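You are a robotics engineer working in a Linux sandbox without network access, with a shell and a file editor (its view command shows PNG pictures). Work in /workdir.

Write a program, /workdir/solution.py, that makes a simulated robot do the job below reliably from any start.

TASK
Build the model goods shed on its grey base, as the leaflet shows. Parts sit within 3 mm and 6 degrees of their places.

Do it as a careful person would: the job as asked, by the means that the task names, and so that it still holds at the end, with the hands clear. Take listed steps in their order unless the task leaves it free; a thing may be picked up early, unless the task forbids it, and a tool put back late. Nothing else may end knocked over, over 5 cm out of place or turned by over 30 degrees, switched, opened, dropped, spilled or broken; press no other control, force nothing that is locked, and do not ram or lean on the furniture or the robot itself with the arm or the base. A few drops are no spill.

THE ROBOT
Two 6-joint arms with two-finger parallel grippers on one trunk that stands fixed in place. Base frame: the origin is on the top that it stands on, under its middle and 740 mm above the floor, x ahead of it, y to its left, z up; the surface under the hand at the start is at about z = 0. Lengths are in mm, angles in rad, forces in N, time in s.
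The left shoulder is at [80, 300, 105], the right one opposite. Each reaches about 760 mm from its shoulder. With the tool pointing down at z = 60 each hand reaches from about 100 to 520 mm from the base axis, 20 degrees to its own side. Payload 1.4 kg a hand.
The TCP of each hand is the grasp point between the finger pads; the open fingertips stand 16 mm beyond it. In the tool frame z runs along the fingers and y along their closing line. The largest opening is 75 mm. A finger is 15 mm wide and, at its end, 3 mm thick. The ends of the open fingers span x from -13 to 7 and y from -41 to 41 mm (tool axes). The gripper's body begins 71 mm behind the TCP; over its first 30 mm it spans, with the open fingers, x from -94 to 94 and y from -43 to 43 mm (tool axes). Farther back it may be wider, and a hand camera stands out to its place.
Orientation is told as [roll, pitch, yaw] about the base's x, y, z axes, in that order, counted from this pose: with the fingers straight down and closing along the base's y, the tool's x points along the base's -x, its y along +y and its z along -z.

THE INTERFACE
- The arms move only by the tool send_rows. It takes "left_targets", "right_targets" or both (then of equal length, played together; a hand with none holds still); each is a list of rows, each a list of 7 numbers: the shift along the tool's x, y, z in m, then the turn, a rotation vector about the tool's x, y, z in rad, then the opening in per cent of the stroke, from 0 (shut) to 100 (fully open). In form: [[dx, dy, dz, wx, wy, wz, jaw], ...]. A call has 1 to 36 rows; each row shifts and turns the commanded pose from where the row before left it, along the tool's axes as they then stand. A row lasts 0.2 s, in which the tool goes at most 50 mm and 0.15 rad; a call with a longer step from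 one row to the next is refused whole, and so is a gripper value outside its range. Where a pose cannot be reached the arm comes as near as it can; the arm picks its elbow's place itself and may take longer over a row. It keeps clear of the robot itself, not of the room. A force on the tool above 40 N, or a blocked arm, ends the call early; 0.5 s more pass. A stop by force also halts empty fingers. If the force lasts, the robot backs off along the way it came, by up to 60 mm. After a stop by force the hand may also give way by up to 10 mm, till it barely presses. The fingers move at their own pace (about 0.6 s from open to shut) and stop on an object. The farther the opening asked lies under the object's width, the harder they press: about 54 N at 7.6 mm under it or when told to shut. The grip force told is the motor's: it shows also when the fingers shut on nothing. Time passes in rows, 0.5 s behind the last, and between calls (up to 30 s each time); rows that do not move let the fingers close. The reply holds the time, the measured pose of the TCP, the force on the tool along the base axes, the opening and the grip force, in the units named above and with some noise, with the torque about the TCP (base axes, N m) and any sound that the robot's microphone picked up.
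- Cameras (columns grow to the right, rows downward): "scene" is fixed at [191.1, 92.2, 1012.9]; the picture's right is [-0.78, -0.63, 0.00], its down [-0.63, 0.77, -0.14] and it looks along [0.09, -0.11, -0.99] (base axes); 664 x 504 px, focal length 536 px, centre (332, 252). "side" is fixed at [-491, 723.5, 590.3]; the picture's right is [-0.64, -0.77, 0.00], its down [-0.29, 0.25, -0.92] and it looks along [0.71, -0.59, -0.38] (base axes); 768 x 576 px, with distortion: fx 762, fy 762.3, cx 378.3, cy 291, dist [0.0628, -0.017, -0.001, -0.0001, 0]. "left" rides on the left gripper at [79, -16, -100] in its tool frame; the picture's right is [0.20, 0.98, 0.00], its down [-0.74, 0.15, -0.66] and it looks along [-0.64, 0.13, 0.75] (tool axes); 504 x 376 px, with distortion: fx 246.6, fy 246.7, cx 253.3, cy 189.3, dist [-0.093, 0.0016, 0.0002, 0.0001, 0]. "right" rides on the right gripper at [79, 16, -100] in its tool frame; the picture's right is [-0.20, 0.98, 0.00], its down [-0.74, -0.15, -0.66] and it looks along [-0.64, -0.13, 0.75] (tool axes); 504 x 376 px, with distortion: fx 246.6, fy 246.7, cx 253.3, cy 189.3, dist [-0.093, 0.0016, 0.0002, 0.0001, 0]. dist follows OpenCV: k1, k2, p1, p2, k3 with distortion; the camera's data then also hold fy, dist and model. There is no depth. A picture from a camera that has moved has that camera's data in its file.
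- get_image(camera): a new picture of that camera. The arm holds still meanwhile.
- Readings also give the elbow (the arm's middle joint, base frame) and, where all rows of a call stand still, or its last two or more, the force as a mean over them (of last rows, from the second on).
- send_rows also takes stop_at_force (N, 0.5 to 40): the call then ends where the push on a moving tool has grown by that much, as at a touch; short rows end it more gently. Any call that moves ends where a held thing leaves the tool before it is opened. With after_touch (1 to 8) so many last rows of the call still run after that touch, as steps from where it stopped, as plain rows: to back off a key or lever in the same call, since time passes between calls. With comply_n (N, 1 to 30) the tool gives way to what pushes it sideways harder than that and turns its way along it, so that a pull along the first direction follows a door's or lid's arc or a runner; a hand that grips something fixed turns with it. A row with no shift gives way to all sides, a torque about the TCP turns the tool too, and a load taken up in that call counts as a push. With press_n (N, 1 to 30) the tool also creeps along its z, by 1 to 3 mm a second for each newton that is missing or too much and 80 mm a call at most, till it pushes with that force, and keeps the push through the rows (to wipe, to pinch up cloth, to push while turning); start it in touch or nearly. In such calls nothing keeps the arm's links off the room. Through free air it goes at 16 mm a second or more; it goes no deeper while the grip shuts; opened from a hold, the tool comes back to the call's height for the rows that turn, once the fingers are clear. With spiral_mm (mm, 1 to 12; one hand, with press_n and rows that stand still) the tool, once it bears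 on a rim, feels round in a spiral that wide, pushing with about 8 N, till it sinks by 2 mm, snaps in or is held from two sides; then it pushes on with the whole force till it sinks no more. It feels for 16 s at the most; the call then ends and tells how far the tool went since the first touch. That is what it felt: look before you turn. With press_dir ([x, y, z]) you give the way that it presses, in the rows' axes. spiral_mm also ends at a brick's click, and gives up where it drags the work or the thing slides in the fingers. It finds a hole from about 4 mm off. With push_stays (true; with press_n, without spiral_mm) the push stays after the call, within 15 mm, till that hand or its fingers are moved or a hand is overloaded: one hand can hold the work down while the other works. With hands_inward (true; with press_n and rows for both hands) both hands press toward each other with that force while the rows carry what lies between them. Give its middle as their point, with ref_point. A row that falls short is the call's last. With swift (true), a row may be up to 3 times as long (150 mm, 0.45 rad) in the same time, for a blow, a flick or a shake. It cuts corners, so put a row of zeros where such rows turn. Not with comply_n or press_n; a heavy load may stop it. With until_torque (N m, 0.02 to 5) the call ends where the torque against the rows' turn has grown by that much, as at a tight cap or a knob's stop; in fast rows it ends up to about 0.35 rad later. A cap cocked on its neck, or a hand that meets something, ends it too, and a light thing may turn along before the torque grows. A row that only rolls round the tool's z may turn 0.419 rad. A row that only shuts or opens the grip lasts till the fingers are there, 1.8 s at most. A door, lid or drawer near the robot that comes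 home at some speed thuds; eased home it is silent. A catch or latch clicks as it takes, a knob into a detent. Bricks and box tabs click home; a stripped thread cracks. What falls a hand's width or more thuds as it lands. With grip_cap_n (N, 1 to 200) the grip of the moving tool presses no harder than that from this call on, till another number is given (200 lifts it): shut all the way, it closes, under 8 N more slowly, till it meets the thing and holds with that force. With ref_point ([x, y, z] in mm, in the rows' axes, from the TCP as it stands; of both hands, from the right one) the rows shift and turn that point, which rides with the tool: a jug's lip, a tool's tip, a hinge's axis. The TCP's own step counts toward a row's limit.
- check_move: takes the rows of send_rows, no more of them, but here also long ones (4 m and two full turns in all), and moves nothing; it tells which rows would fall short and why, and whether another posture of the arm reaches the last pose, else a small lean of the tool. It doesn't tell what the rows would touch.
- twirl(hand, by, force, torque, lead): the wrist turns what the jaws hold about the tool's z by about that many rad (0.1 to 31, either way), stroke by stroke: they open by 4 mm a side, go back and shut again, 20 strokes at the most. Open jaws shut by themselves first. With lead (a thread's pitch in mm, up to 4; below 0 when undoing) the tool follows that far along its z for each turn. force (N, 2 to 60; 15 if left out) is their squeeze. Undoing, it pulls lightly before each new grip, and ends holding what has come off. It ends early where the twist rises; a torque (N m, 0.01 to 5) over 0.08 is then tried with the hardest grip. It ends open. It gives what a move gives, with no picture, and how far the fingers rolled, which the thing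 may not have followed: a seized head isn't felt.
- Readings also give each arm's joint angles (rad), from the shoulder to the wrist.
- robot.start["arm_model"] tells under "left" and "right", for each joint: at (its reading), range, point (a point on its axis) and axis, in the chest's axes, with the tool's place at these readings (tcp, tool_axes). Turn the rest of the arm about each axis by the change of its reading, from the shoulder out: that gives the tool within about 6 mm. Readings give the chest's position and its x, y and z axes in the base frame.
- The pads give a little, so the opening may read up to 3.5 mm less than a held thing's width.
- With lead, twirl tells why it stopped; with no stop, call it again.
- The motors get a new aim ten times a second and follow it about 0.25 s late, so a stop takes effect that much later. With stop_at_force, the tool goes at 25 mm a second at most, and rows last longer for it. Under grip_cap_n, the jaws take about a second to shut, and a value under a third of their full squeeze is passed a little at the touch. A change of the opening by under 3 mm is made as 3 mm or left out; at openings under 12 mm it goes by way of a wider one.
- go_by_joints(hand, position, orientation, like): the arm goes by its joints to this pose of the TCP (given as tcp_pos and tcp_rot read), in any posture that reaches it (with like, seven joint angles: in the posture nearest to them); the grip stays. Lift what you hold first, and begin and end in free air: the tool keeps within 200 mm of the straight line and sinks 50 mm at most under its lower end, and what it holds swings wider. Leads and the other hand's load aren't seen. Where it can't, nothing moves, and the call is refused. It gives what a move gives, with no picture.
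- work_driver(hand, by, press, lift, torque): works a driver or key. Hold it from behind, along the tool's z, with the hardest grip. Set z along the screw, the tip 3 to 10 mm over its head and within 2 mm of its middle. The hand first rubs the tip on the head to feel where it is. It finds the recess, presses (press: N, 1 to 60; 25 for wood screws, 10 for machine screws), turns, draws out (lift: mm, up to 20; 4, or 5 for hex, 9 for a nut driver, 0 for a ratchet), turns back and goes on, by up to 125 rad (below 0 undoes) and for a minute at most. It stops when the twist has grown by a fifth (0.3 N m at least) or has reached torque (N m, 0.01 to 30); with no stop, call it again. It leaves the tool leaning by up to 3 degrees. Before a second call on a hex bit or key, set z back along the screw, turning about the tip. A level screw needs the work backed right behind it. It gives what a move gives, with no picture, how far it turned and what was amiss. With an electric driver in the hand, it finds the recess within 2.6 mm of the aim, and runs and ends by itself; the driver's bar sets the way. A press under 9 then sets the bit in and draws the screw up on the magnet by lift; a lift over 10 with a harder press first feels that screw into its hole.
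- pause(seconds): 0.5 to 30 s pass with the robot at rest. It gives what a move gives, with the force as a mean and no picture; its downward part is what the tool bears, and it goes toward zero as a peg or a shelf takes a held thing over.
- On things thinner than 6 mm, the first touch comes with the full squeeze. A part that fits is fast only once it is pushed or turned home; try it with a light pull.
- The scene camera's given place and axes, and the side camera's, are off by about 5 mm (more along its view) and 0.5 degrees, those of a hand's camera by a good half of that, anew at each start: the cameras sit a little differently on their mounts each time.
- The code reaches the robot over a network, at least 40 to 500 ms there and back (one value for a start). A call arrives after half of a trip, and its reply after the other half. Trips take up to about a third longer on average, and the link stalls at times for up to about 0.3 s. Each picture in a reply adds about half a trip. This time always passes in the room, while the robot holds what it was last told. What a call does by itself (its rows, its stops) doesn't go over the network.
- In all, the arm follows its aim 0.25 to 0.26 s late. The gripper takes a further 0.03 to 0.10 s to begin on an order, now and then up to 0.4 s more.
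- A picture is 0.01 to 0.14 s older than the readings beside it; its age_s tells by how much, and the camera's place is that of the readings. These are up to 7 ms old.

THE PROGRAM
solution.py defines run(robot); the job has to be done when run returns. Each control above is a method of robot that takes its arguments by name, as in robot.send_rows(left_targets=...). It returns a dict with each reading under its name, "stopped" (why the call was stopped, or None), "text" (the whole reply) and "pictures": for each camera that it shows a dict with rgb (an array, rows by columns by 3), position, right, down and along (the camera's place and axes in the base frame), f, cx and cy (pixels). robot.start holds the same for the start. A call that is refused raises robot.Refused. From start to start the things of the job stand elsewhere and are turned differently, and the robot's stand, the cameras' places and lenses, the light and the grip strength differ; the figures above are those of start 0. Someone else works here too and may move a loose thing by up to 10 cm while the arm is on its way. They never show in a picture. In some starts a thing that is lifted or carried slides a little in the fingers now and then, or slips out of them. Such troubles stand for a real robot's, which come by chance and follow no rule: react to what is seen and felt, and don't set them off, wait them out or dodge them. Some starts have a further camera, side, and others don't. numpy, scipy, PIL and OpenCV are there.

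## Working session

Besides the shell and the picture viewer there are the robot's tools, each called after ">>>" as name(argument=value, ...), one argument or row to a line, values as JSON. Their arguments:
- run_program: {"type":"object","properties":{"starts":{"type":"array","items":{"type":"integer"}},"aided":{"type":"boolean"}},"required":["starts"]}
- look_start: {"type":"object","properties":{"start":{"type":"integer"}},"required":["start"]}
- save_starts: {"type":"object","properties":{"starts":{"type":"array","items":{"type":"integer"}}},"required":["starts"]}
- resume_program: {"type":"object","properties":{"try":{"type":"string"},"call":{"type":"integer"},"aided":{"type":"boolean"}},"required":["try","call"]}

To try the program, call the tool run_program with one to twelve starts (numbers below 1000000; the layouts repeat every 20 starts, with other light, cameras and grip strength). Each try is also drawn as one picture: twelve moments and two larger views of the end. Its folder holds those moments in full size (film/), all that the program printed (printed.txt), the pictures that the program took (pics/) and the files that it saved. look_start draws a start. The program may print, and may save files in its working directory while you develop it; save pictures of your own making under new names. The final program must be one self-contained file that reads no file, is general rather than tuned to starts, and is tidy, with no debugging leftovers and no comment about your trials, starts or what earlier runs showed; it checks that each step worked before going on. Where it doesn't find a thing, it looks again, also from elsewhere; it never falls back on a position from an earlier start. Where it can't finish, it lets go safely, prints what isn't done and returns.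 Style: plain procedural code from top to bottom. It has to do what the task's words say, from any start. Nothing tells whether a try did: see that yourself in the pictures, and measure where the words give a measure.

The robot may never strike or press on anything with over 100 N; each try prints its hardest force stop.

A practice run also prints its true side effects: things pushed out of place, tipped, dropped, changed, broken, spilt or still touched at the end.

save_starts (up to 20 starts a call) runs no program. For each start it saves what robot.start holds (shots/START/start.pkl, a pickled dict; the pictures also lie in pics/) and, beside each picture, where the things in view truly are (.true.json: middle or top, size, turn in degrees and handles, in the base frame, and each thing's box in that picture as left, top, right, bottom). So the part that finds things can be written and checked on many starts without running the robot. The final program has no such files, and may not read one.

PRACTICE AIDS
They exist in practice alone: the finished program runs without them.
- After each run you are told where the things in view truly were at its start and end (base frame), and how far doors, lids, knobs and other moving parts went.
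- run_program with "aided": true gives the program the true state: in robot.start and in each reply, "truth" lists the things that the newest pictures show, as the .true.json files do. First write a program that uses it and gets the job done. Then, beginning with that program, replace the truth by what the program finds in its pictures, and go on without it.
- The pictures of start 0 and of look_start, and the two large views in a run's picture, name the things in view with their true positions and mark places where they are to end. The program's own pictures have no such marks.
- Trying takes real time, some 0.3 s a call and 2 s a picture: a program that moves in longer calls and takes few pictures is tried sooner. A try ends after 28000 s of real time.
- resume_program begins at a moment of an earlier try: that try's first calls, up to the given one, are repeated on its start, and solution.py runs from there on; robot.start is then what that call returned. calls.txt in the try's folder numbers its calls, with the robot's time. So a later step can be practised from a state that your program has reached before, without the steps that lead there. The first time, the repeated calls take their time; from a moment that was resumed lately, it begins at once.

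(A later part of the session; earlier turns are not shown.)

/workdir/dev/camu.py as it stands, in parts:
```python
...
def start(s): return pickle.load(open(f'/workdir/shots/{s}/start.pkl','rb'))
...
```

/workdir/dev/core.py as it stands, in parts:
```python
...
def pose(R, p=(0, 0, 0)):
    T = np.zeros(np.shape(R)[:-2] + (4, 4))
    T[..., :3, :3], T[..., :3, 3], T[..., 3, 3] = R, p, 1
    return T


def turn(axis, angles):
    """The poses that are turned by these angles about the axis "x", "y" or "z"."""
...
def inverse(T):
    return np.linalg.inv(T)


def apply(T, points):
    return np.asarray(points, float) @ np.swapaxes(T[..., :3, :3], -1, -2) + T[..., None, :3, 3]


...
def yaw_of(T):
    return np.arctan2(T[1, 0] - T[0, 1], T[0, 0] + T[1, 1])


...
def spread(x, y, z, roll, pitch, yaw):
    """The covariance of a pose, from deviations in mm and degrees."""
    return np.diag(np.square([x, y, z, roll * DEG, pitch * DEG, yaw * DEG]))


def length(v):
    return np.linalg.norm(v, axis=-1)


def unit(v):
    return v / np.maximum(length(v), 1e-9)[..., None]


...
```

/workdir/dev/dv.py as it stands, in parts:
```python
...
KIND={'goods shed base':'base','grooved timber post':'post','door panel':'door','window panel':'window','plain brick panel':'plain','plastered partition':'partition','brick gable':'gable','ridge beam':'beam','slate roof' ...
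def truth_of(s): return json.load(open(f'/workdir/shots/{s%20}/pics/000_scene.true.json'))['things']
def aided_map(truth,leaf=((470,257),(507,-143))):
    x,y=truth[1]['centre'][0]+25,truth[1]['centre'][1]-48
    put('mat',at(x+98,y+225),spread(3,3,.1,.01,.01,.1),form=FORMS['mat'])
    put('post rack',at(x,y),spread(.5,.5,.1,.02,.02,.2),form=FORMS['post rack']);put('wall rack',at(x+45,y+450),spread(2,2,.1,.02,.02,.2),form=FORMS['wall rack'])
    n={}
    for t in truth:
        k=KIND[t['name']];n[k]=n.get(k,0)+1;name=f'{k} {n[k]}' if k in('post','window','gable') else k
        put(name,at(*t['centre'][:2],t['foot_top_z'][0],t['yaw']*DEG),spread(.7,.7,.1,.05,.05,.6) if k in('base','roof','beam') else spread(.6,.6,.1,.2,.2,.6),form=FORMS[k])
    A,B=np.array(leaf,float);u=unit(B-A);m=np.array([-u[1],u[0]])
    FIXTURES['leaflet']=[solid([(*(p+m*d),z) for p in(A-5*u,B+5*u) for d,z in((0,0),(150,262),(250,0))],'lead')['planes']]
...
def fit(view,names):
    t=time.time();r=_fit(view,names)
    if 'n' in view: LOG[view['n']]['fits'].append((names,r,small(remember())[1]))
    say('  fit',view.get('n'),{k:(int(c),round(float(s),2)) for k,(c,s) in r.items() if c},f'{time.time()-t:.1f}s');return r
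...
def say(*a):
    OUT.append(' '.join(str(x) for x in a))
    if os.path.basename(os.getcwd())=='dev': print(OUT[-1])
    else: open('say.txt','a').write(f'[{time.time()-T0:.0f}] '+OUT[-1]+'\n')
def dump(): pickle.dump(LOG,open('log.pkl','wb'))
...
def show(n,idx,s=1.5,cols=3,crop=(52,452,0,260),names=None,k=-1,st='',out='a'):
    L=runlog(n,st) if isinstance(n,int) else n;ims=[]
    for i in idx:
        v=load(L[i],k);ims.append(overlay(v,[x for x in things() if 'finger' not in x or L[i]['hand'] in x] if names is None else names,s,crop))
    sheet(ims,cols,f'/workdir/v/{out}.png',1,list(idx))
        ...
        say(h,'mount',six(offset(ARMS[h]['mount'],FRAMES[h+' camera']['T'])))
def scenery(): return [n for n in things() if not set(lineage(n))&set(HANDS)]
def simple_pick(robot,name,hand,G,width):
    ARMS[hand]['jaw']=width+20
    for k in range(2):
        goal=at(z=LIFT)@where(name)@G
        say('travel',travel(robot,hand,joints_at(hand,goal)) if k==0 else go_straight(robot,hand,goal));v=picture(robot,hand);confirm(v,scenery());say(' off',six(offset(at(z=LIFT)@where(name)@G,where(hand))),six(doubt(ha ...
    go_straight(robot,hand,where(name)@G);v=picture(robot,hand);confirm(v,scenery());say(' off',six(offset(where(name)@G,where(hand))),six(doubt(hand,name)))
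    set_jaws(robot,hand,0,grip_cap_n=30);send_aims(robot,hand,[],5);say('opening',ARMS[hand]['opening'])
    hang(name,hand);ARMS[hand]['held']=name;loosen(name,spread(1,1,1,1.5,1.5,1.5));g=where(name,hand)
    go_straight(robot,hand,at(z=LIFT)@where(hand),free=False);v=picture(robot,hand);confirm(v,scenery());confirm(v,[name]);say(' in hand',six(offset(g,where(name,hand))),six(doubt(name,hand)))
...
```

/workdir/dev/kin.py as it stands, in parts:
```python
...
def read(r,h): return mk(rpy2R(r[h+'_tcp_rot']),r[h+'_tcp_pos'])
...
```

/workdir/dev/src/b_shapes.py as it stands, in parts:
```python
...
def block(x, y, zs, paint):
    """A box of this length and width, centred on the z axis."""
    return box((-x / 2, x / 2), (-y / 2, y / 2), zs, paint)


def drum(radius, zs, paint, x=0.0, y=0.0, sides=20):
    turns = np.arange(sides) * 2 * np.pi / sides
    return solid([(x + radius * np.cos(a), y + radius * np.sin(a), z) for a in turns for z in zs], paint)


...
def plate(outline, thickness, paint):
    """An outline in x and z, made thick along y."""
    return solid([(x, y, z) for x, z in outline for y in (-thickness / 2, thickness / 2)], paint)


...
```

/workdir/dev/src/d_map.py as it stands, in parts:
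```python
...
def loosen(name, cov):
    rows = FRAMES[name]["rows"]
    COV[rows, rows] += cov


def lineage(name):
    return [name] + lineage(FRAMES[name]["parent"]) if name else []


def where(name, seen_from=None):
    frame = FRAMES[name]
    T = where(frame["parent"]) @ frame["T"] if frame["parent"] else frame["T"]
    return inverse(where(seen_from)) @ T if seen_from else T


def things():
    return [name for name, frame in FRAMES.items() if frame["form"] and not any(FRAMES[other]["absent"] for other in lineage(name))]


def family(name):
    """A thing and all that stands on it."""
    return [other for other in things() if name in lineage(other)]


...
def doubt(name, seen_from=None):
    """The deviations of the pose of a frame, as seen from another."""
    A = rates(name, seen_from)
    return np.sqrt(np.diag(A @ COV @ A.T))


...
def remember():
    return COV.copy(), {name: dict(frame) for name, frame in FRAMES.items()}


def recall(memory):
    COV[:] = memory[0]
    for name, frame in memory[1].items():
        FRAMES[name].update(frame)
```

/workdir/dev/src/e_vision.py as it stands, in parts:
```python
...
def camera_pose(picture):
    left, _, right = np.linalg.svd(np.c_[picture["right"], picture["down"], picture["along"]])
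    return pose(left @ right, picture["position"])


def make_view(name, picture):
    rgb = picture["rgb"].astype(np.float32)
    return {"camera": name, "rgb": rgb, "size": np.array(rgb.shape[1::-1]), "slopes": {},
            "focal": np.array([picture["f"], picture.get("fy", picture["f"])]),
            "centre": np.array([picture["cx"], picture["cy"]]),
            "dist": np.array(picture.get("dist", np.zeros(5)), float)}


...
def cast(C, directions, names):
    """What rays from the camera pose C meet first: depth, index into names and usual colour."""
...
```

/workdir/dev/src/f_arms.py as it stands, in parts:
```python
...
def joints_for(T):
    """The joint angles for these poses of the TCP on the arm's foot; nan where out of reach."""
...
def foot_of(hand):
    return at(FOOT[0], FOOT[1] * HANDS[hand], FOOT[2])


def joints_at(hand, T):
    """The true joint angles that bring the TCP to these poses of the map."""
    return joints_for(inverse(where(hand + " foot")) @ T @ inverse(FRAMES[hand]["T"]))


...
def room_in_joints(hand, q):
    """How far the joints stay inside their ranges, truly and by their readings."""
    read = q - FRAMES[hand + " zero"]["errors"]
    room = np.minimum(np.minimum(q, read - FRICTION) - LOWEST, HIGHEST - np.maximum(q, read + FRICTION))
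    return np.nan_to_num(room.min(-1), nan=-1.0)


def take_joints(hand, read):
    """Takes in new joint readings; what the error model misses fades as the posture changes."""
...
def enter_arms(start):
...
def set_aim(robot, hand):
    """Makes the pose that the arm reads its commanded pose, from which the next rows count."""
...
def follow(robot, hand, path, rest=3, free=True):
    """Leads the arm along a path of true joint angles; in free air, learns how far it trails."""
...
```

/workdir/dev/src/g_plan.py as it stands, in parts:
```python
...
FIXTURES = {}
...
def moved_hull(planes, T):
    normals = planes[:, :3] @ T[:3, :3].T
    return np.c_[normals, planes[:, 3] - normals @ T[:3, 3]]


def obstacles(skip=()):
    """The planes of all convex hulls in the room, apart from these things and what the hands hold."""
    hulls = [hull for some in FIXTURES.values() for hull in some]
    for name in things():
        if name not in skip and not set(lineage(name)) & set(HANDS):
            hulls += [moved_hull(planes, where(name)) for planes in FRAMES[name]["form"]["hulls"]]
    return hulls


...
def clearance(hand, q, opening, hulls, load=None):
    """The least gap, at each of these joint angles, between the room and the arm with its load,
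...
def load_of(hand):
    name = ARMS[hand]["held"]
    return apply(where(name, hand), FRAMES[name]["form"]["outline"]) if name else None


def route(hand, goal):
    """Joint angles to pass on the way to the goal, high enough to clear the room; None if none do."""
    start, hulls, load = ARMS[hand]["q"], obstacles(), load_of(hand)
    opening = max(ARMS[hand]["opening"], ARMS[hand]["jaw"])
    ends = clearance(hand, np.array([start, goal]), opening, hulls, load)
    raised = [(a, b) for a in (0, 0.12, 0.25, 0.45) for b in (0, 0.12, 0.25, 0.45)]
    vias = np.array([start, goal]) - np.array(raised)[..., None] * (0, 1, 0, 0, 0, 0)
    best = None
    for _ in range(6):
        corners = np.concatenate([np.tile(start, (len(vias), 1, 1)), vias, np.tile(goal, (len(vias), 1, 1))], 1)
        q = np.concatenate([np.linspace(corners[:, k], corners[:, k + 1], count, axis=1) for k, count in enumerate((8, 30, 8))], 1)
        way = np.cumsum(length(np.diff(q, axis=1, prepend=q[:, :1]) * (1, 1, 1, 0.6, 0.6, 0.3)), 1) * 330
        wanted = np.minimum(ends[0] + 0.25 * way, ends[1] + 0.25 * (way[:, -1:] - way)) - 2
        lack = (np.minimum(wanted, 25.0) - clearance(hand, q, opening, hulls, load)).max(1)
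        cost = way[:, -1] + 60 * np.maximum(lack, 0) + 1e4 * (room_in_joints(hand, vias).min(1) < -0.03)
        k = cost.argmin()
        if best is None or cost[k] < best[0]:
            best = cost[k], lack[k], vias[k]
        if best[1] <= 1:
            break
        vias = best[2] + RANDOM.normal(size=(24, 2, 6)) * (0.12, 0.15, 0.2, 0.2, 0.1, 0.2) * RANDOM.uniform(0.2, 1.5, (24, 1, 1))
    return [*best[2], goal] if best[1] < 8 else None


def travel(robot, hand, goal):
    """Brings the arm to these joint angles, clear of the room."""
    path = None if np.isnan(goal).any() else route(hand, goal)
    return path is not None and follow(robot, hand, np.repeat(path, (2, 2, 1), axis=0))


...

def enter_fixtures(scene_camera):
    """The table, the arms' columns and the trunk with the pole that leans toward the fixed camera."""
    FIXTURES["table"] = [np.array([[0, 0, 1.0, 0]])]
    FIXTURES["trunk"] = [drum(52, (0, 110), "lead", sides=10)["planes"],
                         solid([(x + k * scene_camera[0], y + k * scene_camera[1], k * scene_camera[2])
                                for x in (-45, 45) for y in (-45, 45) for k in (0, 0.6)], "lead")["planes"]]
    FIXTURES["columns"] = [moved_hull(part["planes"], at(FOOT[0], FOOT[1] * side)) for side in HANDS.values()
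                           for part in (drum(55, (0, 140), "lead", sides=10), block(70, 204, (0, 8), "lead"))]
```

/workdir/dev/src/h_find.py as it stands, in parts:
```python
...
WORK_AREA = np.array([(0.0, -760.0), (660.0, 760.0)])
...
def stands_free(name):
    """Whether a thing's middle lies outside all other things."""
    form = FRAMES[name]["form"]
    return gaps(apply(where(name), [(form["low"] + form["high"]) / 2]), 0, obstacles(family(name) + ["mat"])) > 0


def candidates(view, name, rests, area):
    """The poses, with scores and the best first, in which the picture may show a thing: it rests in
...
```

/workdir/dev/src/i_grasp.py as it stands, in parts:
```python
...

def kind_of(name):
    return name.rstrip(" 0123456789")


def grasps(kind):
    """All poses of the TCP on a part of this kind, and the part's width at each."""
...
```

View /workdir/start0/pics/000_scene.png

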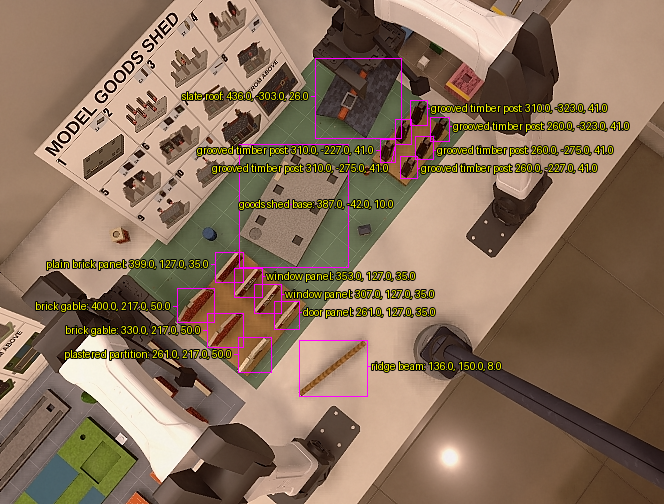

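View /workdir/start0/pics/000_side.png

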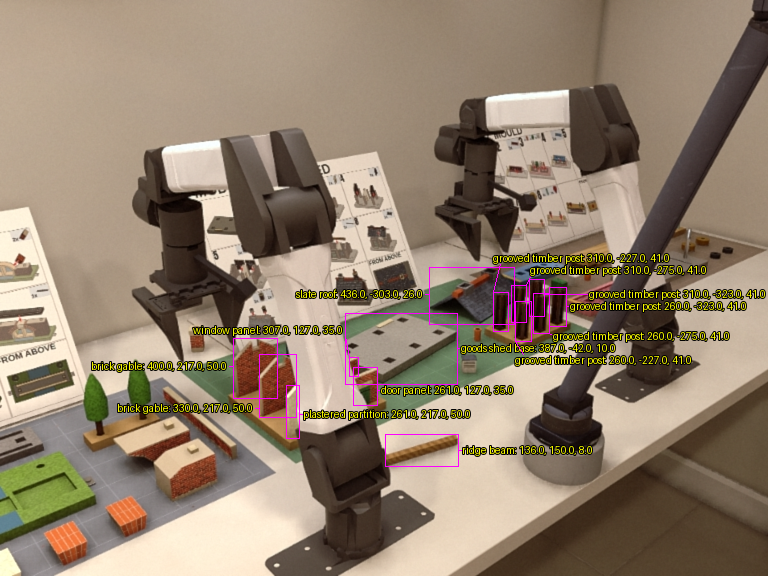

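```bash
cd /workdir/dev; cat > t2.py <<'E'
from dv import *
for s in range(20):
    tr=truth_of(s);P=np.array(tr[1]['centre'][:2])+(25,-48)
    d={}
    for t in tr:
        k=KIND[t['name']];d.setdefault(k,[]).append(t)
    M=P+(98,225)
    w=[(k[0]+k[2],*(np.array(t['centre'][:2])-M-(-53,225)).astype(int).tolist()) for k in('door','plain','partition') for t in d[k]]
    print(s,M,w,[(k,*d[k][0]['centre'][:2],d[k][0]['yaw'],d[k][0]['foot_top_z'][0]) for k in('base','roof','beam')],np.round(start(s)['pictures']['scene']['position']))
E
python t2.py
```

```text
0 [383. -50.] [('do', -69, -48), ('pa', 69, -48), ('pr', -69, 42)] [('base', 387.0, -42.0, 100.0, 0.0), ('roof', 436.0, -303.0, -77.0, 0.0), ('beam', 136.0, 150.0, 77.0, 0.0)] [ 191.   92. 1013.]
1 [383. -50.] [('do', -69, -48), ('pa', 69, -48), ('pr', -69, 42)] [('base', 290.0, -27.0, -3.0, 0.0), ('roof', 439.0, -291.0, 92.0, 0.0), ('beam', 523.0, 240.0, 131.0, 0.0)] [ 58.  97. 993.]
2 [333. -50.] [('do', -69, -48), ('pa', 69, -48), ('pr', -69, 42)] [('base', 338.0, -79.0, -169.0, 0.0), ('roof', 398.0, -280.0, 102.0, 0.0), ('beam', 405.0, 216.0, 98.0, 0.0)] [  -8.  -12. 1012.]
3 [383. -50.] [('do', -69, -48), ('pa', 69, -48), ('pr', -69, 42)] [('base', 248.0, -43.0, -112.0, 0.0), ('roof', 411.0, -306.0, -104.0, 0.0), ('beam', 566.0, 231.0, -169.0, 0.0)] [  69.   60. 1037.]
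4 [383. -50.] [('do', -69, -48), ('pa', 69, -48), ('pr', -69, 42)] [('base', 319.0, -47.0, -105.0, 0.0), ('roof', 435.0, -278.0, -95.0, 0.0), ('beam', 503.0, 195.0, -61.0, 0.0)] [ 219.   64. 1026.]
5 [383. -50.] [('do', -69, -48), ('pa', 69, -48), ('pr', -69, 42)] [('base', 322.0, -41.0, -160.0, 0.0), ('roof', 431.0, -304.0, -90.0, 0.0), ('beam', 547.0, 249.0, 23.0, 0.0)] [  85.   83. 1004.]
6 [383. -50.] [('do', -69, -48), ('pa', 69, -48), ('pr', -69, 42)] [('base', 337.0, -46.0, -89.0, 0.0), ('roof', 430.0, -265.0, -90.0, 0.0), ('beam', 583.0, 191.0, -175.0, 0.0)] [ 410.   50. 1026.]
7 [383.   0.] [('do', -69, -48), ('pa', 69, -48), ('pr', -69, 42)] [('base', 259.0, 3.0, -76.0, 0.0), ('roof', 423.0, -244.0, -90.0, 0.0), ('beam', 476.0, 180.0, 97.0, 0.0)] [ 27.  71. 985.]
8 [383. -50.] [('do', -69, -48), ('pa', 69, -48), ('pr', -69, 42)] [('base', 319.0, -52.0, -84.0, 0.0), ('roof', 431.0, -299.0, -85.0, 0.0), ('beam', 464.0, 218.0, -87.0, 0.0)] [-11.  63. 990.]
9 [383. -50.] [('do', -69, -48), ('pa', 69, -48), ('pr', -69, 42)] [('base', 298.0, -68.0, -90.0, 0.0), ('roof', 423.0, -294.0, -93.0, 0.0), ('beam', 518.0, 237.0, 52.0, 0.0)] [ 266.   50. 1035.]
10 [283. -50.] [('do', -69, -48), ('pa', 69, -48), ('pr', -69, 42)] [('base', 264.0, -71.0, -100.0, 0.0), ('roof', 339.0, -324.0, -13.0, 0.0), ('beam', 355.0, 227.0, -63.0, 0.0)] [ -64.  124. 1013.]
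11 [383. -50.] [('do', -69, -48), ('pa', 69, -48), ('pr', -69, 42)] [('base', 263.0, -55.0, 112.0, 0.0), ('roof', 410.0, -278.0, -96.0, 0.0), ('beam', 455.0, 3.0, 85.0, 0.0)] [ 74. 117. 994.]
12 [ 383. -350.] [('do', -69, -48), ('pa', 69, -48), ('pr', -69, 42)] [('base', 118.0, -569.0, -118.0, 0.0), ('roof', 358.0, -372.0, 37.0, 0.0), ('beam', 475.0, -60.0, -127.0, 0.0)] [-301. -177. 1419.]
13 [333.   0.] [('do', -69, -48), ('pa', 69, -48), ('pr', -69, 42)] [('base', 270.0, -10.0, -88.0, 0.0), ('roof', 416.0, -203.0, -87.0, 0.0), ('beam', 427.0, 160.0, -125.0, 0.0)] [-161.  -77. 1296.]
14 [333. -50.] [('do', -69, -48), ('pa', 69, -48), ('pr', -69, 42)] [('base', 334.0, -56.0, -105.0, 0.0), ('roof', 409.0, -312.0, -91.0, 0.0), ('beam', 400.0, 159.0, 77.0, 0.0)] [-94.  43. 983.]
15 [383.   0.] [('do', -69, -48), ('pa', 69, -48), ('pr', -69, 42)] [('base', 382.0, -14.0, -92.0, 0.0), ('roof', 433.0, -231.0, 108.0, 0.0), ('beam', 442.0, 188.0, -85.0, 0.0)] [-42.  14. 960.]
16 [333.  50.] [('do', -69, -48), ('pa', 69, -48), ('pr', -69, 42)] [('base', 321.0, 19.0, 3.0, 0.0), ('roof', 397.0, -170.0, -103.0, 0.0), ('beam', 431.0, 215.0, -90.0, 0.0)] [ 53. -24. 994.]
17 [383. -50.] [('do', -69, -48), ('pa', 69, -48), ('pr', -69, 42)] [('base', 332.0, -43.0, -87.0, 0.0), ('roof', 427.0, -279.0, -84.0, 0.0), ('beam', 468.0, 227.0, 90.0, 0.0)] [-26.  32. 972.]
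18 [383. -50.] [('do', -69, -48), ('pa', 69, -48), ('pr', -69, 42)] [('base', 341.0, -64.0, 94.0, 0.0), ('roof', 423.0, -284.0, 7.0, 0.0), ('beam', 172.0, 119.0, -76.0, 0.0)] [ 109.   65. 1012.]
19 [383. -50.] [('do', -69, -48), ('pa', 69, -48), ('pr', -69, 42)] [('base', 332.0, -52.0, -92.0, 0.0), ('roof', 418.0, -274.0, -75.0, 0.0), ('beam', 203.0, 225.0, -115.0, 0.0)] [140. 225. 980.]
```

```bash
cd /workdir/dev; python - <<'E'
import re
p='src/g_plan.py';s=open(p).read()
s=s.replace('''def obstacles(skip=()):
    """The planes of all convex hulls in the room, apart from these things and what the hands hold."""
    hulls = [hull for some in FIXTURES.values() for hull in some]
    for name in things():
        if name not in skip and not set(lineage(name)) & set(HANDS):
            hulls += [moved_hull(planes, where(name)) for planes in FRAMES[name]["form"]["hulls"]]
    return hulls
''','''def hulls_of(names):
    return [moved_hull(planes, where(name)) for name in names for planes in FRAMES[name]["form"]["hulls"]]


def obstacles(hand, skip=()):
    """The planes of the convex hulls that this arm must keep clear of, apart from these things."""
    fixed = [hull for name, hulls in FIXTURES.items() if name != hand for hull in hulls]
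    return fixed + hulls_of([name for name in scenery() if name not in skip])
''')
s=s.replace('ARMS[hand]["q"], obstacles(), load_of(hand)','ARMS[hand]["q"], obstacles(hand), load_of(hand)')
a=s.index('def travel(');b=s.index('def enter_fixtures')
s=s[:a]+'''def pass_through(robot, hand, goal):
    """Brings the arm to these joint angles, clear of the room; a move that ends early is planned anew."""
    for _ in range(3):
        path = None if np.isnan(goal).any() else route(hand, goal)
        if path is not None and follow(robot, hand, np.repeat(path, (2, 2, 1), axis=0)):
            return True
    return False


def park(robot, hand):
    """Swings the arm out to its side, where it is out of the way and hides nothing."""
    parked = np.array([1.9 * HANDS[hand], -0.1, 1.4, 1.3, 0.0, 0.0])
    return np.abs(ARMS[hand]["q"] - parked).max() < 0.2 or pass_through(robot, hand, parked)


def travel(robot, hand, goal):
    return all(park(robot, other) for other in HANDS if other != hand) and pass_through(robot, hand, goal)


'''+s[b:]
s=s.replace('''                           for part in (drum(55, (0, 140), "lead", sides=10), block(70, 204, (0, 8), "lead"))]
''','''                           for part in (drum(55, (0, 140), "lead", sides=10), block(70, 204, (0, 8), "lead"))]
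    for hand in HANDS:
        FIXTURES[hand] = [moved_hull(drum(75, (0, 430), "lead", sides=10)["planes"], at(*foot_of(hand)[:2, 3]))]
''')
open(p,'w').write(s)
p='src/h_find.py';s=open(p).read()
s=s.replace('''0, obstacles(family(name) + ["mat"])) > 0''','''0, hulls_of(set(scenery()) - {"mat", *family(name)}) + FIXTURES["trunk"] + FIXTURES["columns"]) > 0''')
open(p,'w').write(s)
p='src/i_grasp.py';s=open(p).read()
s=s.replace('''def kind_of(name):
    return name.rstrip(" 0123456789")


''','')
open(p,'w').write(s)
p='dv.py';s=open(p).read()
s=s.replace("def scenery(): return [n for n in things() if not set(lineage(n))&set(HANDS)]\n","")
a=s.index('def simple_pick');s=s[:a]
open(p,'w').write(s)
E
cat > src/h_look.py <<'E'


# ---------------------------------------------------------------- looking

# How far each loose thing must be turned each way to show all its looks, in degrees.
YAW_SPANS = {"base": 180, "roof": 180, "beam": 90, "chimney": 45, "barrel": 0, "vent": 90, "pot": 0,
             "post rack": 90, "wall rack": 180, "mat": 5, "leaflet": 10}
TWINS = {"base": 180, "roof": 180, "vent": 90}  # turned by this, they look much the same from afar
ROUGHLY = spread(6, 6, 0.3, 0.05, 0.05, 4)
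REFUTED = []


def picture(robot, camera):
    shot = robot.get_image(camera=camera)["pictures"][camera]
    if camera in HANDS:
        take_joints(camera, joints_for(inverse(foot_of(camera)) @ camera_pose(shot) @ inverse(ARMS[camera]["mount"])))
    return make_view(camera + " camera", shot)


def share_of(shown, names):
    """The share of the edges of these things that a fit has found; 0 if hardly any are in view."""
    counts, shares = np.array([shown.get(name, (0, 0)) for name in names], float).reshape(-1, 2).T
    return counts @ shares / counts.sum() if counts.sum() >= 20 else 0.0


def confirm(view, names):
    """Fits these things to the picture and keeps the fit if their edges show. Things that
    spoil it are left out and count as unsure from then on. Returns the things that show."""
    before = remember()
    shown = fit(view, names) if names else {}
    missed = [name for name, (count, share) in shown.items() if count >= 40 and share < 0.2]
    rest = [name for name in names if name not in missed]
    if missed and share_of(shown, rest) > 0.4:
        recall(before)
        shown = fit(view, rest)
    if share_of(shown, rest) <= 0.4:
        recall(before)
        return []
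    for name in missed:
        FRAMES[name]["sure"] = False
    return [name for name in rest if share_of(shown, [name]) > 0.4]


def spot(view, name, doubts):
    """Seeks a thing, with all that is on it, round its mapped place. True if the picture shows it."""
    before, results = remember(), []
    for twin, cov in itertools.product({0, TWINS.get(name, 0)}, doubts):
        FRAMES[name]["T"] = FRAMES[name]["T"] @ turn("z", twin * DEG)
        loosen(name, cov)
        fit(view, family(name))
        results.append((share_of(fit(view, family(name)), family(name)), remember()))
        recall(before)
    share, best = max(results, key=first)
    if share > 0.45:
        recall(best)
        for other in family(name):
            FRAMES[other]["sure"] = True
    return share > 0.45


def look(robot, hand, name):
    """Takes a picture and corrects the map by it. Returns the picture and whether it shows the thing."""
    view = picture(robot, hand)
    shown = confirm(view, [other for other in scenery() if FRAMES[other]["sure"]])
    return view, bool(set(shown) & set(family(name))) or spot(view, name, (0 * ROUGHLY, ROUGHLY))


def viewpoint(points, hands, skip=()):
    """A hand and joint angles from which its camera has these points in good view, or None."""
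    middle, size = points.mean(0), length(np.ptp(points, axis=0))
    count, best = 600, []
    for hand in hands:
        tilt, aside = RANDOM.normal(-5, 15, count) * DEG, RANDOM.normal(0, 8, count) * DEG
        farther = 1 + 0.8 * RANDOM.random(count) ** 2
        T = turn("z", RANDOM.uniform(-np.pi, np.pi, count)) @ turn("x", aside) @ turn("y", tilt) @ DOWN
        sight = unit(RANDOM.normal((0, -0.33, 1), (0.12, 0.06, 0), (count, 3))) * ((150 + 0.35 * size) * farther)[:, None]
        T[:, :3, 3] = middle - apply(T @ FRAMES[hand + " camera"]["T"], sight[:, None])[:, 0]
        q = joints_at(hand, T)
        usable = np.flatnonzero(room_in_joints(hand, q) > 0.05)
        if not len(usable):
            continue
        margin = 15 + 2 * min(doubt(hand)[2], 12)
        usable = usable[clearance(hand, q[usable], STROKE, obstacles(hand), load_of(hand)) > margin]
        cost = 3 * farther + np.abs(tilt) + np.abs(aside) + 0.15 * length(np.nan_to_num(q) - ARMS[hand]["q"])
        for k in usable[np.argsort(cost[usable])[:10]]:
            C = T[k] @ FRAMES[hand + " camera"]["T"]
            seen = apply(inverse(C), points)
            depth, _, _ = cast(C, seen / seen[:, 2:], [name for name in scenery() if name not in skip])
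            best.append((cost[k] + 4 * np.mean(depth < seen[:, 2] - 2), hand, q[k]))
    return min(best, key=first)[1:] if best else None


def inspect(robot, name, hands=HANDS):
    """Looks at a thing from near by, and if need be from elsewhere. True if it is where it is mapped."""
    for _ in range(2):
        points = apply(where(name), FRAMES[name]["form"]["outline"])
        chosen = viewpoint(points, hands, family(name))
        if chosen:
            ARMS[chosen[0]]["jaw"] = STROKE
            if travel(robot, *chosen) and look(robot, chosen[0], name)[1]:
                return True
    return False


def seek(views, name, area):
    """Maps a thing where these pictures show it best, leaving out places that have proved empty."""
    put(name, np.eye(4), ROUGHLY, None, FORMS[kind_of(name)])
    found = [pair for view in views for pair in candidates(view, name, [(np.eye(4), YAW_SPANS[name] * DEG)], area)]
    found = [(score, T) for score, T in found
             if score > 0 and all(other != name or length(T[:2, 3] - place) > 25 for other, place in REFUTED)]
    FRAMES[name].update(T=max(found, key=first)[1] if found else np.eye(4), absent=not found)
    return bool(found)


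def round_the_mat():
    return np.clip(where("mat")[:2, 3] + [(-500, -400), (300, 400)], *WORK_AREA)


def overview(robot):
    for hand in HANDS:
        park(robot, hand)
    return [picture(robot, "scene")]


def sweep(robot):
    """Pictures that the hands take of the whole work area from above, each with its camera's pose."""
    views, (low, high) = [], round_the_mat()
    for x, y in itertools.product(np.linspace(low[0], high[0], 5)[1::2], np.linspace(low[1], high[1], 7)[1::2]):
        chosen = viewpoint(np.array([(x + a, y + b, 0) for a in (-140, 140) for b in (-140, 140)]), HANDS)
        if chosen and travel(robot, *chosen):
            view = picture(robot, chosen[0])
            confirm(view, [name for name in scenery() if FRAMES[name]["sure"]])
            put(f"lookout {len(views)}", where(view["camera"]), np.zeros((6, 6)))
            views.append({**view, "camera": f"lookout {len(views)}"})
    return views


def locate(robot, name):
    """Makes sure where a loose thing is, seeking it anew if it is not where it is mapped."""
    views = []
    for looking in (overview, None, sweep, None, None, overview):
        if not FRAMES[name]["absent"]:
            if inspect(robot, name):
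                return True
            REFUTED.append((name, where(name)[:2, 3]))
            FRAMES[name]["absent"] = True
        views = looking(robot) if looking else views
        seek(views, name, round_the_mat())
    return not FRAMES[name]["absent"] and inspect(robot, name)


def enter_kit():
    """The mat with the two racks on it, and the parts that stand in those."""
    put("mat", np.eye(4), ROUGHLY, None, FORMS["mat"])
    for rack, place in (("post rack", at(-98, -225)), ("wall rack", at(-53, 225))):
        put(rack, place, spread(2, 2, 0.3, 0.05, 0.05, 0.7), "mat", FORMS[rack])
    for number, hole in enumerate(RACK_HOLES, 1):
        put(f"post {number}", at(*hole, 4), spread(0.4, 0.4, 0.1, 0.2, 0.2, 0.6), "post rack", FORMS["post"])
    for name, slot in RACK_SLOTS.items():
        put(name, at(*slot, 4, np.pi / 2), spread(0.4, 0.4, 0.1, 0.4, 0.2, 0.6), "wall rack", FORMS[kind_of(name)])


def survey(robot):
    """Maps the work area from the fixed camera; returns whether the kit is there."""
    pictures = robot.start["pictures"]
    enter_arms(robot.start)
    enter_fixtures(pictures["scene"]["position"])
    put("scene camera", camera_pose(pictures["scene"]), np.zeros((6, 6)))
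    FIXTURES["unknown"] = [box((150, 900), (-900, 900), (0, 100), "lead")["planes"]]
    for hand in HANDS:
        confirm(make_view(hand + " camera", pictures[hand]), [f"{hand} finger {side}" for side in FINGERS])
        set_aim(robot, hand)
    views = overview(robot)
    enter_kit()
    if not seek(views, "mat", WORK_AREA + [(200, 300), (-200, -300)]):
        return False
    middle = where("mat")[:2, 3]
    seek(views, "leaflet", middle + [(60, -120), (220, 120)])
    FIXTURES["unknown"] = [moved_hull(part["planes"], at(*middle + (0, side * 745))) for side in (-1, 1)
                           for part in (block(420, 800, (0, 110), "lead"), plate([(110, 0), (265, 270), (370, 0)], 800, "lead"))]
    for name in ("base", "roof", "beam", "chimney", "barrel", "vent", "pot"):
        seek(views, name, round_the_mat())
    return True
E
cat >> dv.py <<'E'
def report(layout):
    tr={KIND[t['name']]:t for t in truth_of(layout)};P=np.array(truth_of(layout)[1]['centre'][:2])+(25,-48)
    d=where('post rack')[:2,3]-P
    say('rack off',d.round(1),round(yaw_of(where('post rack'))/DEG,1),'wall',(where('wall rack','post rack')[:2,3]).round(1),'mat',where('mat','post rack')[:2,3].round(1),'leaflet',(where('leaflet')[:2,3]-where('mat')[:2,3]).round())
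    W=at(*P)@inverse(where('post rack'))
    for n in('base','roof','beam'):
        T=W@where(n);say(' ',n,FRAMES[n]['sure'],(T[:2,3]-tr[n]['centre'][:2]).round(1),round(T[2,3],1),round((yaw_of(T)/DEG-tr[n]['yaw']+180)%360-180,1))
    say(' ',*[f"{n} {FRAMES[n]['sure']} {(W@where(n))[:3,3].round()} {yaw_of(where(n))/DEG:.0f}" for n in('chimney','barrel','vent','pot')])
def layout_here(): return int(os.getcwd().split('start')[-1])%20
def wrap(name,show=lambda r:r):
    f=globals()[name]
    def g(*a,**k):
        t=time.time();r=f(*a,**k);say(name,*[x for x in a if isinstance(x,str)],'->',show(r),f'{time.time()-t:.1f}s');return r
    globals()[name]=g
wrap('seek');wrap('spot');wrap('inspect');wrap('locate');wrap('pass_through');wrap('route',lambda r:r is not None);wrap('viewpoint',lambda r:r and r[0])
E
cat > ../solution.py <<'E'
import sys; sys.path.insert(0,'/workdir/dev')
from dv import *
def run(robot):
  try:
    ok=survey(robot);report(layout_here())
    for name in ("post rack","wall rack","base","roof","beam","chimney","barrel","vent","pot"):
        locate(robot,name)
    report(layout_here())
  finally: dump()
E
python - <<'E'
import sys;sys.path.insert(0,'/workdir/dev')
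from dv import *
class R:
    start=start(3)
    class Refused(Exception):pass
import dv
dv.overview=lambda r:[make_view('scene camera',R.start['pictures']['scene'])]
dv.set_aim=lambda r,h:None
survey(R);report(3)
print(viewpoint(apply(where('pot'), FRAMES['pot']["form"]["outline"]),HANDS))
E
```

```text
  fit None {'left finger -1': (81, 0.7), 'left finger 1': (78, 0.71)} 0.1s
  fit None {'right finger -1': (76, 1.0), 'right finger 1': (76, 0.74)} 0.1s
seek mat -> True 0.5s
seek leaflet -> True 0.3s
seek base -> True 6.2s
seek roof -> True 7.1s
seek beam -> True 10.7s
seek chimney -> True 2.5s
seek barrel -> True 1.5s
seek vent -> True 3.2s
seek pot -> True 1.5s
rack off [-4.4 10.6] 0.0 wall [ 45. 450.] mat [ 98. 225.] leaflet [151. -64.]
  base False [-4.2 -1.5] 0.0 1.2
  roof False [ 0.5 -4.2] -0.0 -0.2
  beam False [-2.7  0.3] 0.0 -179.5
  chimney False [443.  13.   0.] -15 barrel False [ 461. -170.    0.] 10 vent False [453. 125.   0.] 42 pot False [ 198. -190.    0.] 7
viewpoint -> right 0.0s
('right', array([ 1.06, -0.11,  2.18,  1.07, -0.1 ,  0.54]))
```

>>> run_program(
  starts=[100,101,110,112],
)

```text
start 100: the program ran to its end; ended at 142 s after 30 calls; force stops 0; side effects: none; picture: runs/010_start100/film.png
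truly, at the start (base frame, mm): goods shed base middle [387.0, -42.0, 10.0], turned 100.0 degrees; grooved timber post middle [260.0, -227.0, 41.0], turned -90.0 degrees; grooved timber post middle [260.0, -275.0, 41.0], turned -90.0 degrees; grooved timber post middle [260.0, -323.0, 41.0], turned -90.0 degrees; grooved timber post middle [310.0, -227.0, 41.0], turned -90.0 degrees; grooved timber post middle [310.0, -275.0, 41.0], turned -90.0 degrees; grooved timber post middle [310.0, -323.0, 41.0], turned -90.0 degrees; door panel middle [261.0, 127.0, 35.0], turned -90.0 degrees; window panel middle [307.0, 127.0, 35.0], turned -90.0 degrees; window panel middle [353.0, 127.0, 35.0], turned -90.0 degrees; plain brick panel middle [399.0, 127.0, 35.0], turned -90.0 degrees; plastered partition middle [261.0, 217.0, 50.0], turned -90.0 degrees; brick gable middle [330.0, 217.0, 50.0], turned -90.0 degrees; brick gable middle [400.0, 217.0, 50.0], turned -90.0 degrees; ridge beam middle [136.0, 150.0, 8.0], turned 77.0 degrees; slate roof middle [436.0, -303.0, 26.0], turned -77.0 degrees
truly, at the end (base frame, mm): goods shed base middle [387.0, -42.0, 10.0], turned 100.0 degrees; grooved timber post middle [260.0, -227.0, 41.0], turned -90.0 degrees; grooved timber post middle [260.0, -275.0, 41.0], turned -90.0 degrees; grooved timber post middle [260.0, -323.0, 41.0], turned -90.0 degrees; grooved timber post middle [310.0, -227.0, 41.0], turned -90.0 degrees; grooved timber post middle [310.0, -275.0, 41.0], turned -90.0 degrees; grooved timber post middle [310.0, -323.0, 41.0], turned -90.0 degrees; door panel middle [261.0, 127.0, 35.0], turned -90.0 degrees; window panel middle [307.0, 127.0, 35.0], turned -90.0 degrees; window panel middle [353.0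, 127.0, 35.0], turned -90.0 degrees; plain brick panel middle [399.0, 127.0, 35.0], turned -90.0 degrees; plastered partition middle [261.0, 217.0, 50.0], turned -90.0 degrees; brick gable middle [330.0, 217.0, 50.0], turned -90.0 degrees; brick gable middle [400.0, 217.0, 50.0], turned -90.0 degrees; ridge beam middle [136.0, 150.0, 8.0], turned 77.0 degrees; slate roof middle [414.0, -241.0, 26.0], turned -78.0 degrees

start 101: the program crashed; ended at 14 s after 5 calls; force stops 0; side effects: none; picture: runs/010_start101/film.png
truly, at the start (base frame, mm): goods shed base middle [290.0, -27.0, 10.0], turned -3.0 degrees; grooved timber post middle [260.0, -227.0, 41.0], turned -90.0 degrees; grooved timber post middle [260.0, -275.0, 41.0], turned -90.0 degrees; grooved timber post middle [260.0, -323.0, 41.0], turned -90.0 degrees; grooved timber post middle [310.0, -227.0, 41.0], turned -90.0 degrees; grooved timber post middle [310.0, -275.0, 41.0], turned -90.0 degrees; grooved timber post middle [310.0, -323.0, 41.0], turned -90.0 degrees; door panel middle [261.0, 127.0, 35.0], turned -90.0 degrees; window panel middle [307.0, 127.0, 35.0], turned -90.0 degrees; window panel middle [353.0, 127.0, 35.0], turned -90.0 degrees; plain brick panel middle [399.0, 127.0, 35.0], turned -90.0 degrees; plastered partition middle [261.0, 217.0, 50.0], turned -90.0 degrees; brick gable middle [330.0, 217.0, 50.0], turned -90.0 degrees; brick gable middle [400.0, 217.0, 50.0], turned -90.0 degrees; ridge beam middle [523.0, 240.0, 8.0], turned 131.0 degrees; slate roof middle [439.0, -291.0, 26.0], turned 92.0 degrees
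truly, at the end (base frame, mm): goods shed base middle [290.0, -27.0, 10.0], turned -3.0 degrees; grooved timber post middle [260.0, -227.0, 41.0], turned -90.0 degrees; grooved timber post middle [260.0, -275.0, 41.0], turned -90.0 degrees; grooved timber post middle [260.0, -323.0, 41.0], turned -90.0 degrees; grooved timber post middle [310.0, -227.0, 41.0], turned -90.0 degrees; grooved timber post middle [310.0, -275.0, 41.0], turned -90.0 degrees; grooved timber post middle [310.0, -323.0, 41.0], turned -90.0 degrees; door panel middle [261.0, 127.0, 35.0], turned -90.0 degrees; window panel middle [307.0, 127.0, 35.0], turned -90.0 degrees; window panel middle [353.0, 127.0, 35.0], turned -90.0 degrees; plain brick panel middle [399.0, 127.0, 35.0], turned -90.0 degrees; plastered partition middle [261.0, 217.0, 50.0], turned -90.0 degrees; brick gable middle [330.0, 217.0, 50.0], turned -90.0 degrees; brick gable middle [400.0, 217.0, 50.0], turned -90.0 degrees; ridge beam middle [523.0, 240.0, 8.0], turned 131.0 degrees; slate roof middle [439.0, -291.0, 26.0], turned 92.0 degrees
Traceback (most recent call last):
  File "solution.py", line 5, in run
    ok=survey(robot);report(layout_here())
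                     ~~~~~~^^^^^^^^^^^^^^^
  File "/workdir/dev/dv.py", line 72, in report
    say('rack off',d.round(1),round(yaw_of(where('post rack'))/DEG,1),'wall',(where('wall rack','post rack')[:2,3]).round(1),'mat',where('mat','post rack')[:2,3].round(1),'leaflet',(where('leaflet')[:2,3]-where('mat')[:2,3]).round())
                                                                                                                                                                                      ~~~~~^^^^^^^^^^^
  File "/workdir/dev/src/d_map.py", line 30, in where
    frame = FRAMES[name]
            ~~~~~~^^^^^^
KeyError: 'leaflet'

start 110: the program ran to its end; ended at 107 s after 23 calls; force stops 0; side effects: none; picture: runs/010_start110/film.png
truly, at the start (base frame, mm): goods shed base middle [264.0, -71.0, 10.0], turned -100.0 degrees; grooved timber post middle [160.0, -227.0, 41.0], turned -90.0 degrees; grooved timber post middle [160.0, -275.0, 41.0], turned -90.0 degrees; grooved timber post middle [160.0, -323.0, 41.0], turned -90.0 degrees; grooved timber post middle [210.0, -227.0, 41.0], turned -90.0 degrees; grooved timber post middle [210.0, -275.0, 41.0], turned -90.0 degrees; grooved timber post middle [210.0, -323.0, 41.0], turned -90.0 degrees; door panel middle [161.0, 127.0, 35.0], turned -90.0 degrees; window panel middle [207.0, 127.0, 35.0], turned -90.0 degrees; window panel middle [253.0, 127.0, 35.0], turned -90.0 degrees; plain brick panel middle [299.0, 127.0, 35.0], turned -90.0 degrees; plastered partition middle [161.0, 217.0, 50.0], turned -90.0 degrees; brick gable middle [230.0, 217.0, 50.0], turned -90.0 degrees; brick gable middle [300.0, 217.0, 50.0], turned -90.0 degrees; ridge beam middle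 [355.0, 227.0, 8.0], turned -63.0 degrees; slate roof middle [339.0, -324.0, 26.0], turned -13.0 degrees
truly, at the end (base frame, mm): goods shed base middle [264.0, -71.0, 10.0], turned -100.0 degrees; grooved timber post middle [160.0, -227.0, 41.0], turned -90.0 degrees; grooved timber post middle [160.0, -275.0, 41.0], turned -90.0 degrees; grooved timber post middle [160.0, -323.0, 41.0], turned -90.0 degrees; grooved timber post middle [210.0, -227.0, 41.0], turned -90.0 degrees; grooved timber post middle [210.0, -275.0, 41.0], turned -90.0 degrees; grooved timber post middle [210.0, -323.0, 41.0], turned -90.0 degrees; door panel middle [161.0, 127.0, 35.0], turned -90.0 degrees; window panel middle [207.0, 127.0, 35.0], turned -90.0 degrees; window panel middle [253.0, 127.0, 35.0], turned -90.0 degrees; plain brick panel middle [299.0, 127.0, 35.0], turned -90.0 degrees; plastered partition middle [161.0, 217.0, 50.0], turned -90.0 degrees; brick gable middle [230.0, 217.0, 50.0], turned -90.0 degrees; brick gable middle [300.0, 217.0, 50.0], turned -90.0 degrees; ridge beam middle [355.0, 227.0, 8.0], turned -63.0 degrees; slate roof middle [339.0, -324.0, 26.0], turned -13.0 degrees

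start 112: the program ran to its end; ended at 101 s after 23 calls; force stops 0; side effects: none; picture: runs/010_start112/film.png
truly, at the start (base frame, mm): goods shed base middle [118.0, -569.0, 10.0], turned -118.0 degrees; grooved timber post middle [260.0, -527.0, 41.0], turned -90.0 degrees; grooved timber post middle [260.0, -575.0, 41.0], turned -90.0 degrees; grooved timber post middle [260.0, -623.0, 41.0], turned -90.0 degrees; grooved timber post middle [310.0, -527.0, 41.0], turned -90.0 degrees; grooved timber post middle [310.0, -575.0, 41.0], turned -90.0 degrees; grooved timber post middle [310.0, -623.0, 41.0], turned -90.0 degrees; door panel middle [261.0, -173.0, 35.0], turned -90.0 degrees; window panel middle [307.0, -173.0, 35.0], turned -90.0 degrees; window panel middle [353.0, -173.0, 35.0], turned -90.0 degrees; plain brick panel middle [399.0, -173.0, 35.0], turned -90.0 degrees; plastered partition middle [261.0, -83.0, 50.0], turned -90.0 degrees; brick gable middle [330.0, -83.0, 50.0], turned -90.0 degrees; brick gable middle [400.0, -83.0, 50.0], turned -90.0 degrees; ridge beam middle [475.0, -60.0, 8.0], turned -127.0 degrees; slate roof middle [358.0, -372.0, 26.0], turned 37.0 degrees
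truly, at the end (base frame, mm): goods shed base middle [118.0, -569.0, 10.0], turned -118.0 degrees; grooved timber post middle [260.0, -527.0, 41.0], turned -90.0 degrees; grooved timber post middle [260.0, -575.0, 41.0], turned -90.0 degrees; grooved timber post middle [260.0, -623.0, 41.0], turned -90.0 degrees; grooved timber post middle [310.0, -527.0, 41.0], turned -90.0 degrees; grooved timber post middle [310.0, -575.0, 41.0], turned -90.0 degrees; grooved timber post middle [310.0, -623.0, 41.0], turned -90.0 degrees; door panel middle [261.0, -173.0, 35.0], turned -90.0 degrees; window panel middle [307.0, -173.0, 35.0], turned -90.0 degrees; window panel middle [353.0, -173.0, 35.0], turned -90.0 degrees; plain brick panel middle [399.0, -173.0, 35.0], turned -90.0 degrees; plastered partition middle [261.0, -83.0, 50.0], turned -90.0 degrees; brick gable middle [330.0, -83.0, 50.0], turned -90.0 degrees; brick gable middle [400.0, -83.0, 50.0], turned -90.0 degrees; ridge beam middle [475.0, -60.0, 8.0], turned -127.0 degrees; slate roof middle [358.0, -372.0, 26.0], turned 37.0 degrees
```

```bash
cd /workdir/runs; for d in 010_start100 010_start101; do echo $d; cut -c1-230 $d/say.txt | grep -v "route\|viewpoint" | head -70; done; cat 010_start101/calls.txt | cut -c1-200
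```

```text
010_start100
[0]   fit None {'left finger -1': (82, 0.83), 'left finger 1': (77, 0.74)} 0.1s
[1]   fit None {'right finger -1': (81, 0.79), 'right finger 1': (82, 0.9)} 0.1s
[4] pass_through left -> True 2.4s
[7] pass_through right -> True 3.0s
[8] seek mat -> True 1.0s
[9] seek leaflet -> True 0.6s
[20] seek base -> True 11.2s
[33] seek roof -> True 12.5s
[52] seek beam -> True 18.9s
[54] seek chimney -> True 2.7s
[56] seek barrel -> True 1.7s
[59] seek vent -> True 3.5s
[61] seek pot -> True 1.8s
[61] rack off [  2.4 -13.7] 0.0 wall [ 45. 450.] mat [ 98. 225.] leaflet [151.  13.]
[61]   base False [4.6 2.7] 0.0 -1.6
[61]   roof False [-19.   63.8] 0.0 0.5
[61]   beam False [3.2 5.1] 0.0 -0.5
[61]   chimney False [607. 217.   0.] -37 barrel False [480. 108.   0.] -7 vent False [255. -83.   0.] 51 pot False [ 324. -181.    0.] -3
[75] pass_through right -> True 14.1s
[76]   fit 1 {'post rack': (180, 0.95), 'post 1': (78, 0.85), 'post 2': (89, 0.8), 'post 3': (79, 0.73), 'post 4': (88, 0.86), 'post 5': (94, 0.74), 'post 6': (104, 0.68)} 0.4s
[77]   fit 1 {'post rack': (180, 0.95), 'post 1': (77, 0.84), 'post 2': (89, 0.81), 'post 3': (79, 0.73), 'post 4': (88, 0.86), 'post 5': (94, 0.76), 'post 6': (104, 0.68)} 0.3s
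[77]   fit 1 {'post rack': (180, 0.95), 'post 1': (78, 0.85), 'post 2': (90, 0.8), 'post 3': (79, 0.73), 'post 4': (85, 0.86), 'post 5': (92, 0.75), 'post 6': (105, 0.7)} 0.3s
[77]   fit 1 {'post rack': (180, 0.95), 'post 1': (78, 0.85), 'post 2': (89, 0.81), 'post 3': (79, 0.73), 'post 4': (85, 0.86), 'post 5': (92, 0.75), 'post 6': (104, 0.69)} 0.3s
[77] spot post rack -> True 1.3s
[77] inspect post rack -> True 16.0s
[77] locate post rack -> True 16.0s
[80] pass_through right -> True 2.9s
[84] pass_through left -> True 3.9s
[85]   fit 2 {} 0.0s
[86]   fit 2 {'wall rack': (181, 0.96), 'door': (54, 0.85), 'window 1': (39, 0.77), 'window 2': (49, 0.73), 'plain': (52, 0.83), 'partition': (66, 0.94), 'gable 1': (43, 0.98), 'gable 2': (138, 0.79)} 0.4s
[86]   fit 2 {'wall rack': (179, 0.97), 'door': (55, 0.85), 'window 1': (37, 0.78), 'window 2': (46, 0.74), 'plain': (52, 0.83), 'partition': (65, 0.95), 'gable 1': (43, 0.98), 'gable 2': (138, 0.8)} 0.3s
[86]   fit 2 {'wall rack': (182, 0.96), 'door': (53, 0.83), 'window 1': (37, 0.81), 'window 2': (49, 0.71), 'plain': (53, 0.83), 'partition': (67, 0.94), 'gable 1': (43, 0.98), 'gable 2': (138, 0.79)} 0.4s
[87]   fit 2 {'wall rack': (180, 0.97), 'door': (54, 0.85), 'window 1': (36, 0.81), 'window 2': (46, 0.72), 'plain': (54, 0.83), 'partition': (66, 0.94), 'gable 1': (43, 0.98), 'gable 2': (138, 0.8)} 0.3s
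[87] spot wall rack -> True 1.4s
[87] inspect wall rack -> True 9.4s
[87] locate wall rack -> True 9.4s
[89] pass_through left -> True 2.7s
[91]   fit 3 {'post rack': (96, 0.99), 'wall rack': (74, 0.61), 'post 1': (4, 1.0), 'post 2': (4, 0.75), 'post 3': (22, 0.91), 'post 4': (1, 0.0), 'post 5': (13, 0.92), 'post 6': (23, 0.78), 'door': (85, 0.68), 'window 1': (67, 0.
[91]   fit 3 {'base': (408, 0.93)} 0.2s
[91]   fit 3 {'base': (404, 0.93)} 0.1s
[91]   fit 3 {'base': (406, 0.93)} 0.2s
[91]   fit 3 {'base': (405, 0.93)} 0.2s
[92]   fit 3 {'base': (412, 0.78)} 0.2s
[92]   fit 3 {'base': (413, 0.78)} 0.2s
[92]   fit 3 {'base': (413, 0.78)} 0.2s
[92]   fit 3 {'base': (415, 0.78)} 0.2s
[92] spot base -> True 1.4s
[92] inspect base -> True 5.5s
[92] locate base -> True 5.5s
[98] pass_through left -> True 6.0s
[101] pass_through right -> True 2.9s
[102]   fit 4 {'post rack': (126, 1.0), 'post 1': (63, 0.9), 'post 2': (68, 0.88), 'post 3': (70, 0.86), 'post 4': (43, 0.84), 'post 5': (67, 0.76), 'post 6': (85, 0.84), 'base': (32, 1.0)} 0.4s
[102]   fit 4 {'roof': (442, 0.92)} 0.2s
[102]   fit 4 {'roof': (441, 0.92)} 0.1s
[103]   fit 4 {'roof': (443, 0.92)} 0.2s
[103]   fit 4 {'roof': (440, 0.92)} 0.1s
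[103]   fit 4 {'roof': (424, 0.62)} 0.2s
[103]   fit 4 {'roof': (440, 0.62)} 0.1s
[103]   fit 4 {'roof': (441, 0.61)} 0.2s
[103]   fit 4 {'roof': (448, 0.63)} 0.1s
[103] spot roof -> True 1.2s
[103] inspect roof -> True 11.1s
[103] locate roof -> True 11.1s
[107] pass_through right -> True 3.7s
[110] pass_through left -> True 3.1s
[111]   fit 5 {'post rack': (1, 1.0), 'wall rack': (76, 1.0), 'door': (57, 0.86), 'window 1': (13, 0.46), 'partition': (14, 0.93), 'base': (33, 0.79), 'roof': (32, 0.56)} 0.3s
[111]   fit 5 {'beam': (220, 0.99)} 0.1s
[111]   fit 5 {'beam': (218, 0.99)} 0.0s
[111]   fit 5 {'beam': (219, 0.99)} 0.1s
[111]   fit 5 {'beam': (218, 0.99)} 0.0s
010_start101
[0]   fit None {'left finger -1': (80, 0.75), 'left finger 1': (76, 0.68)} 0.1s
[1]   fit None {'right finger -1': (79, 0.76), 'right finger 1': (85, 0.81)} 0.1s
[4] pass_through left -> True 2.5s
[6] pass_through right -> True 2.6s
[8] seek mat -> False 0.6s
1 1.1 s go_by_joints
2 2.2 s go_by_joints
3 7.8 s send_rows
4 13.6 s send_rows
5 13.9 s get_image
```

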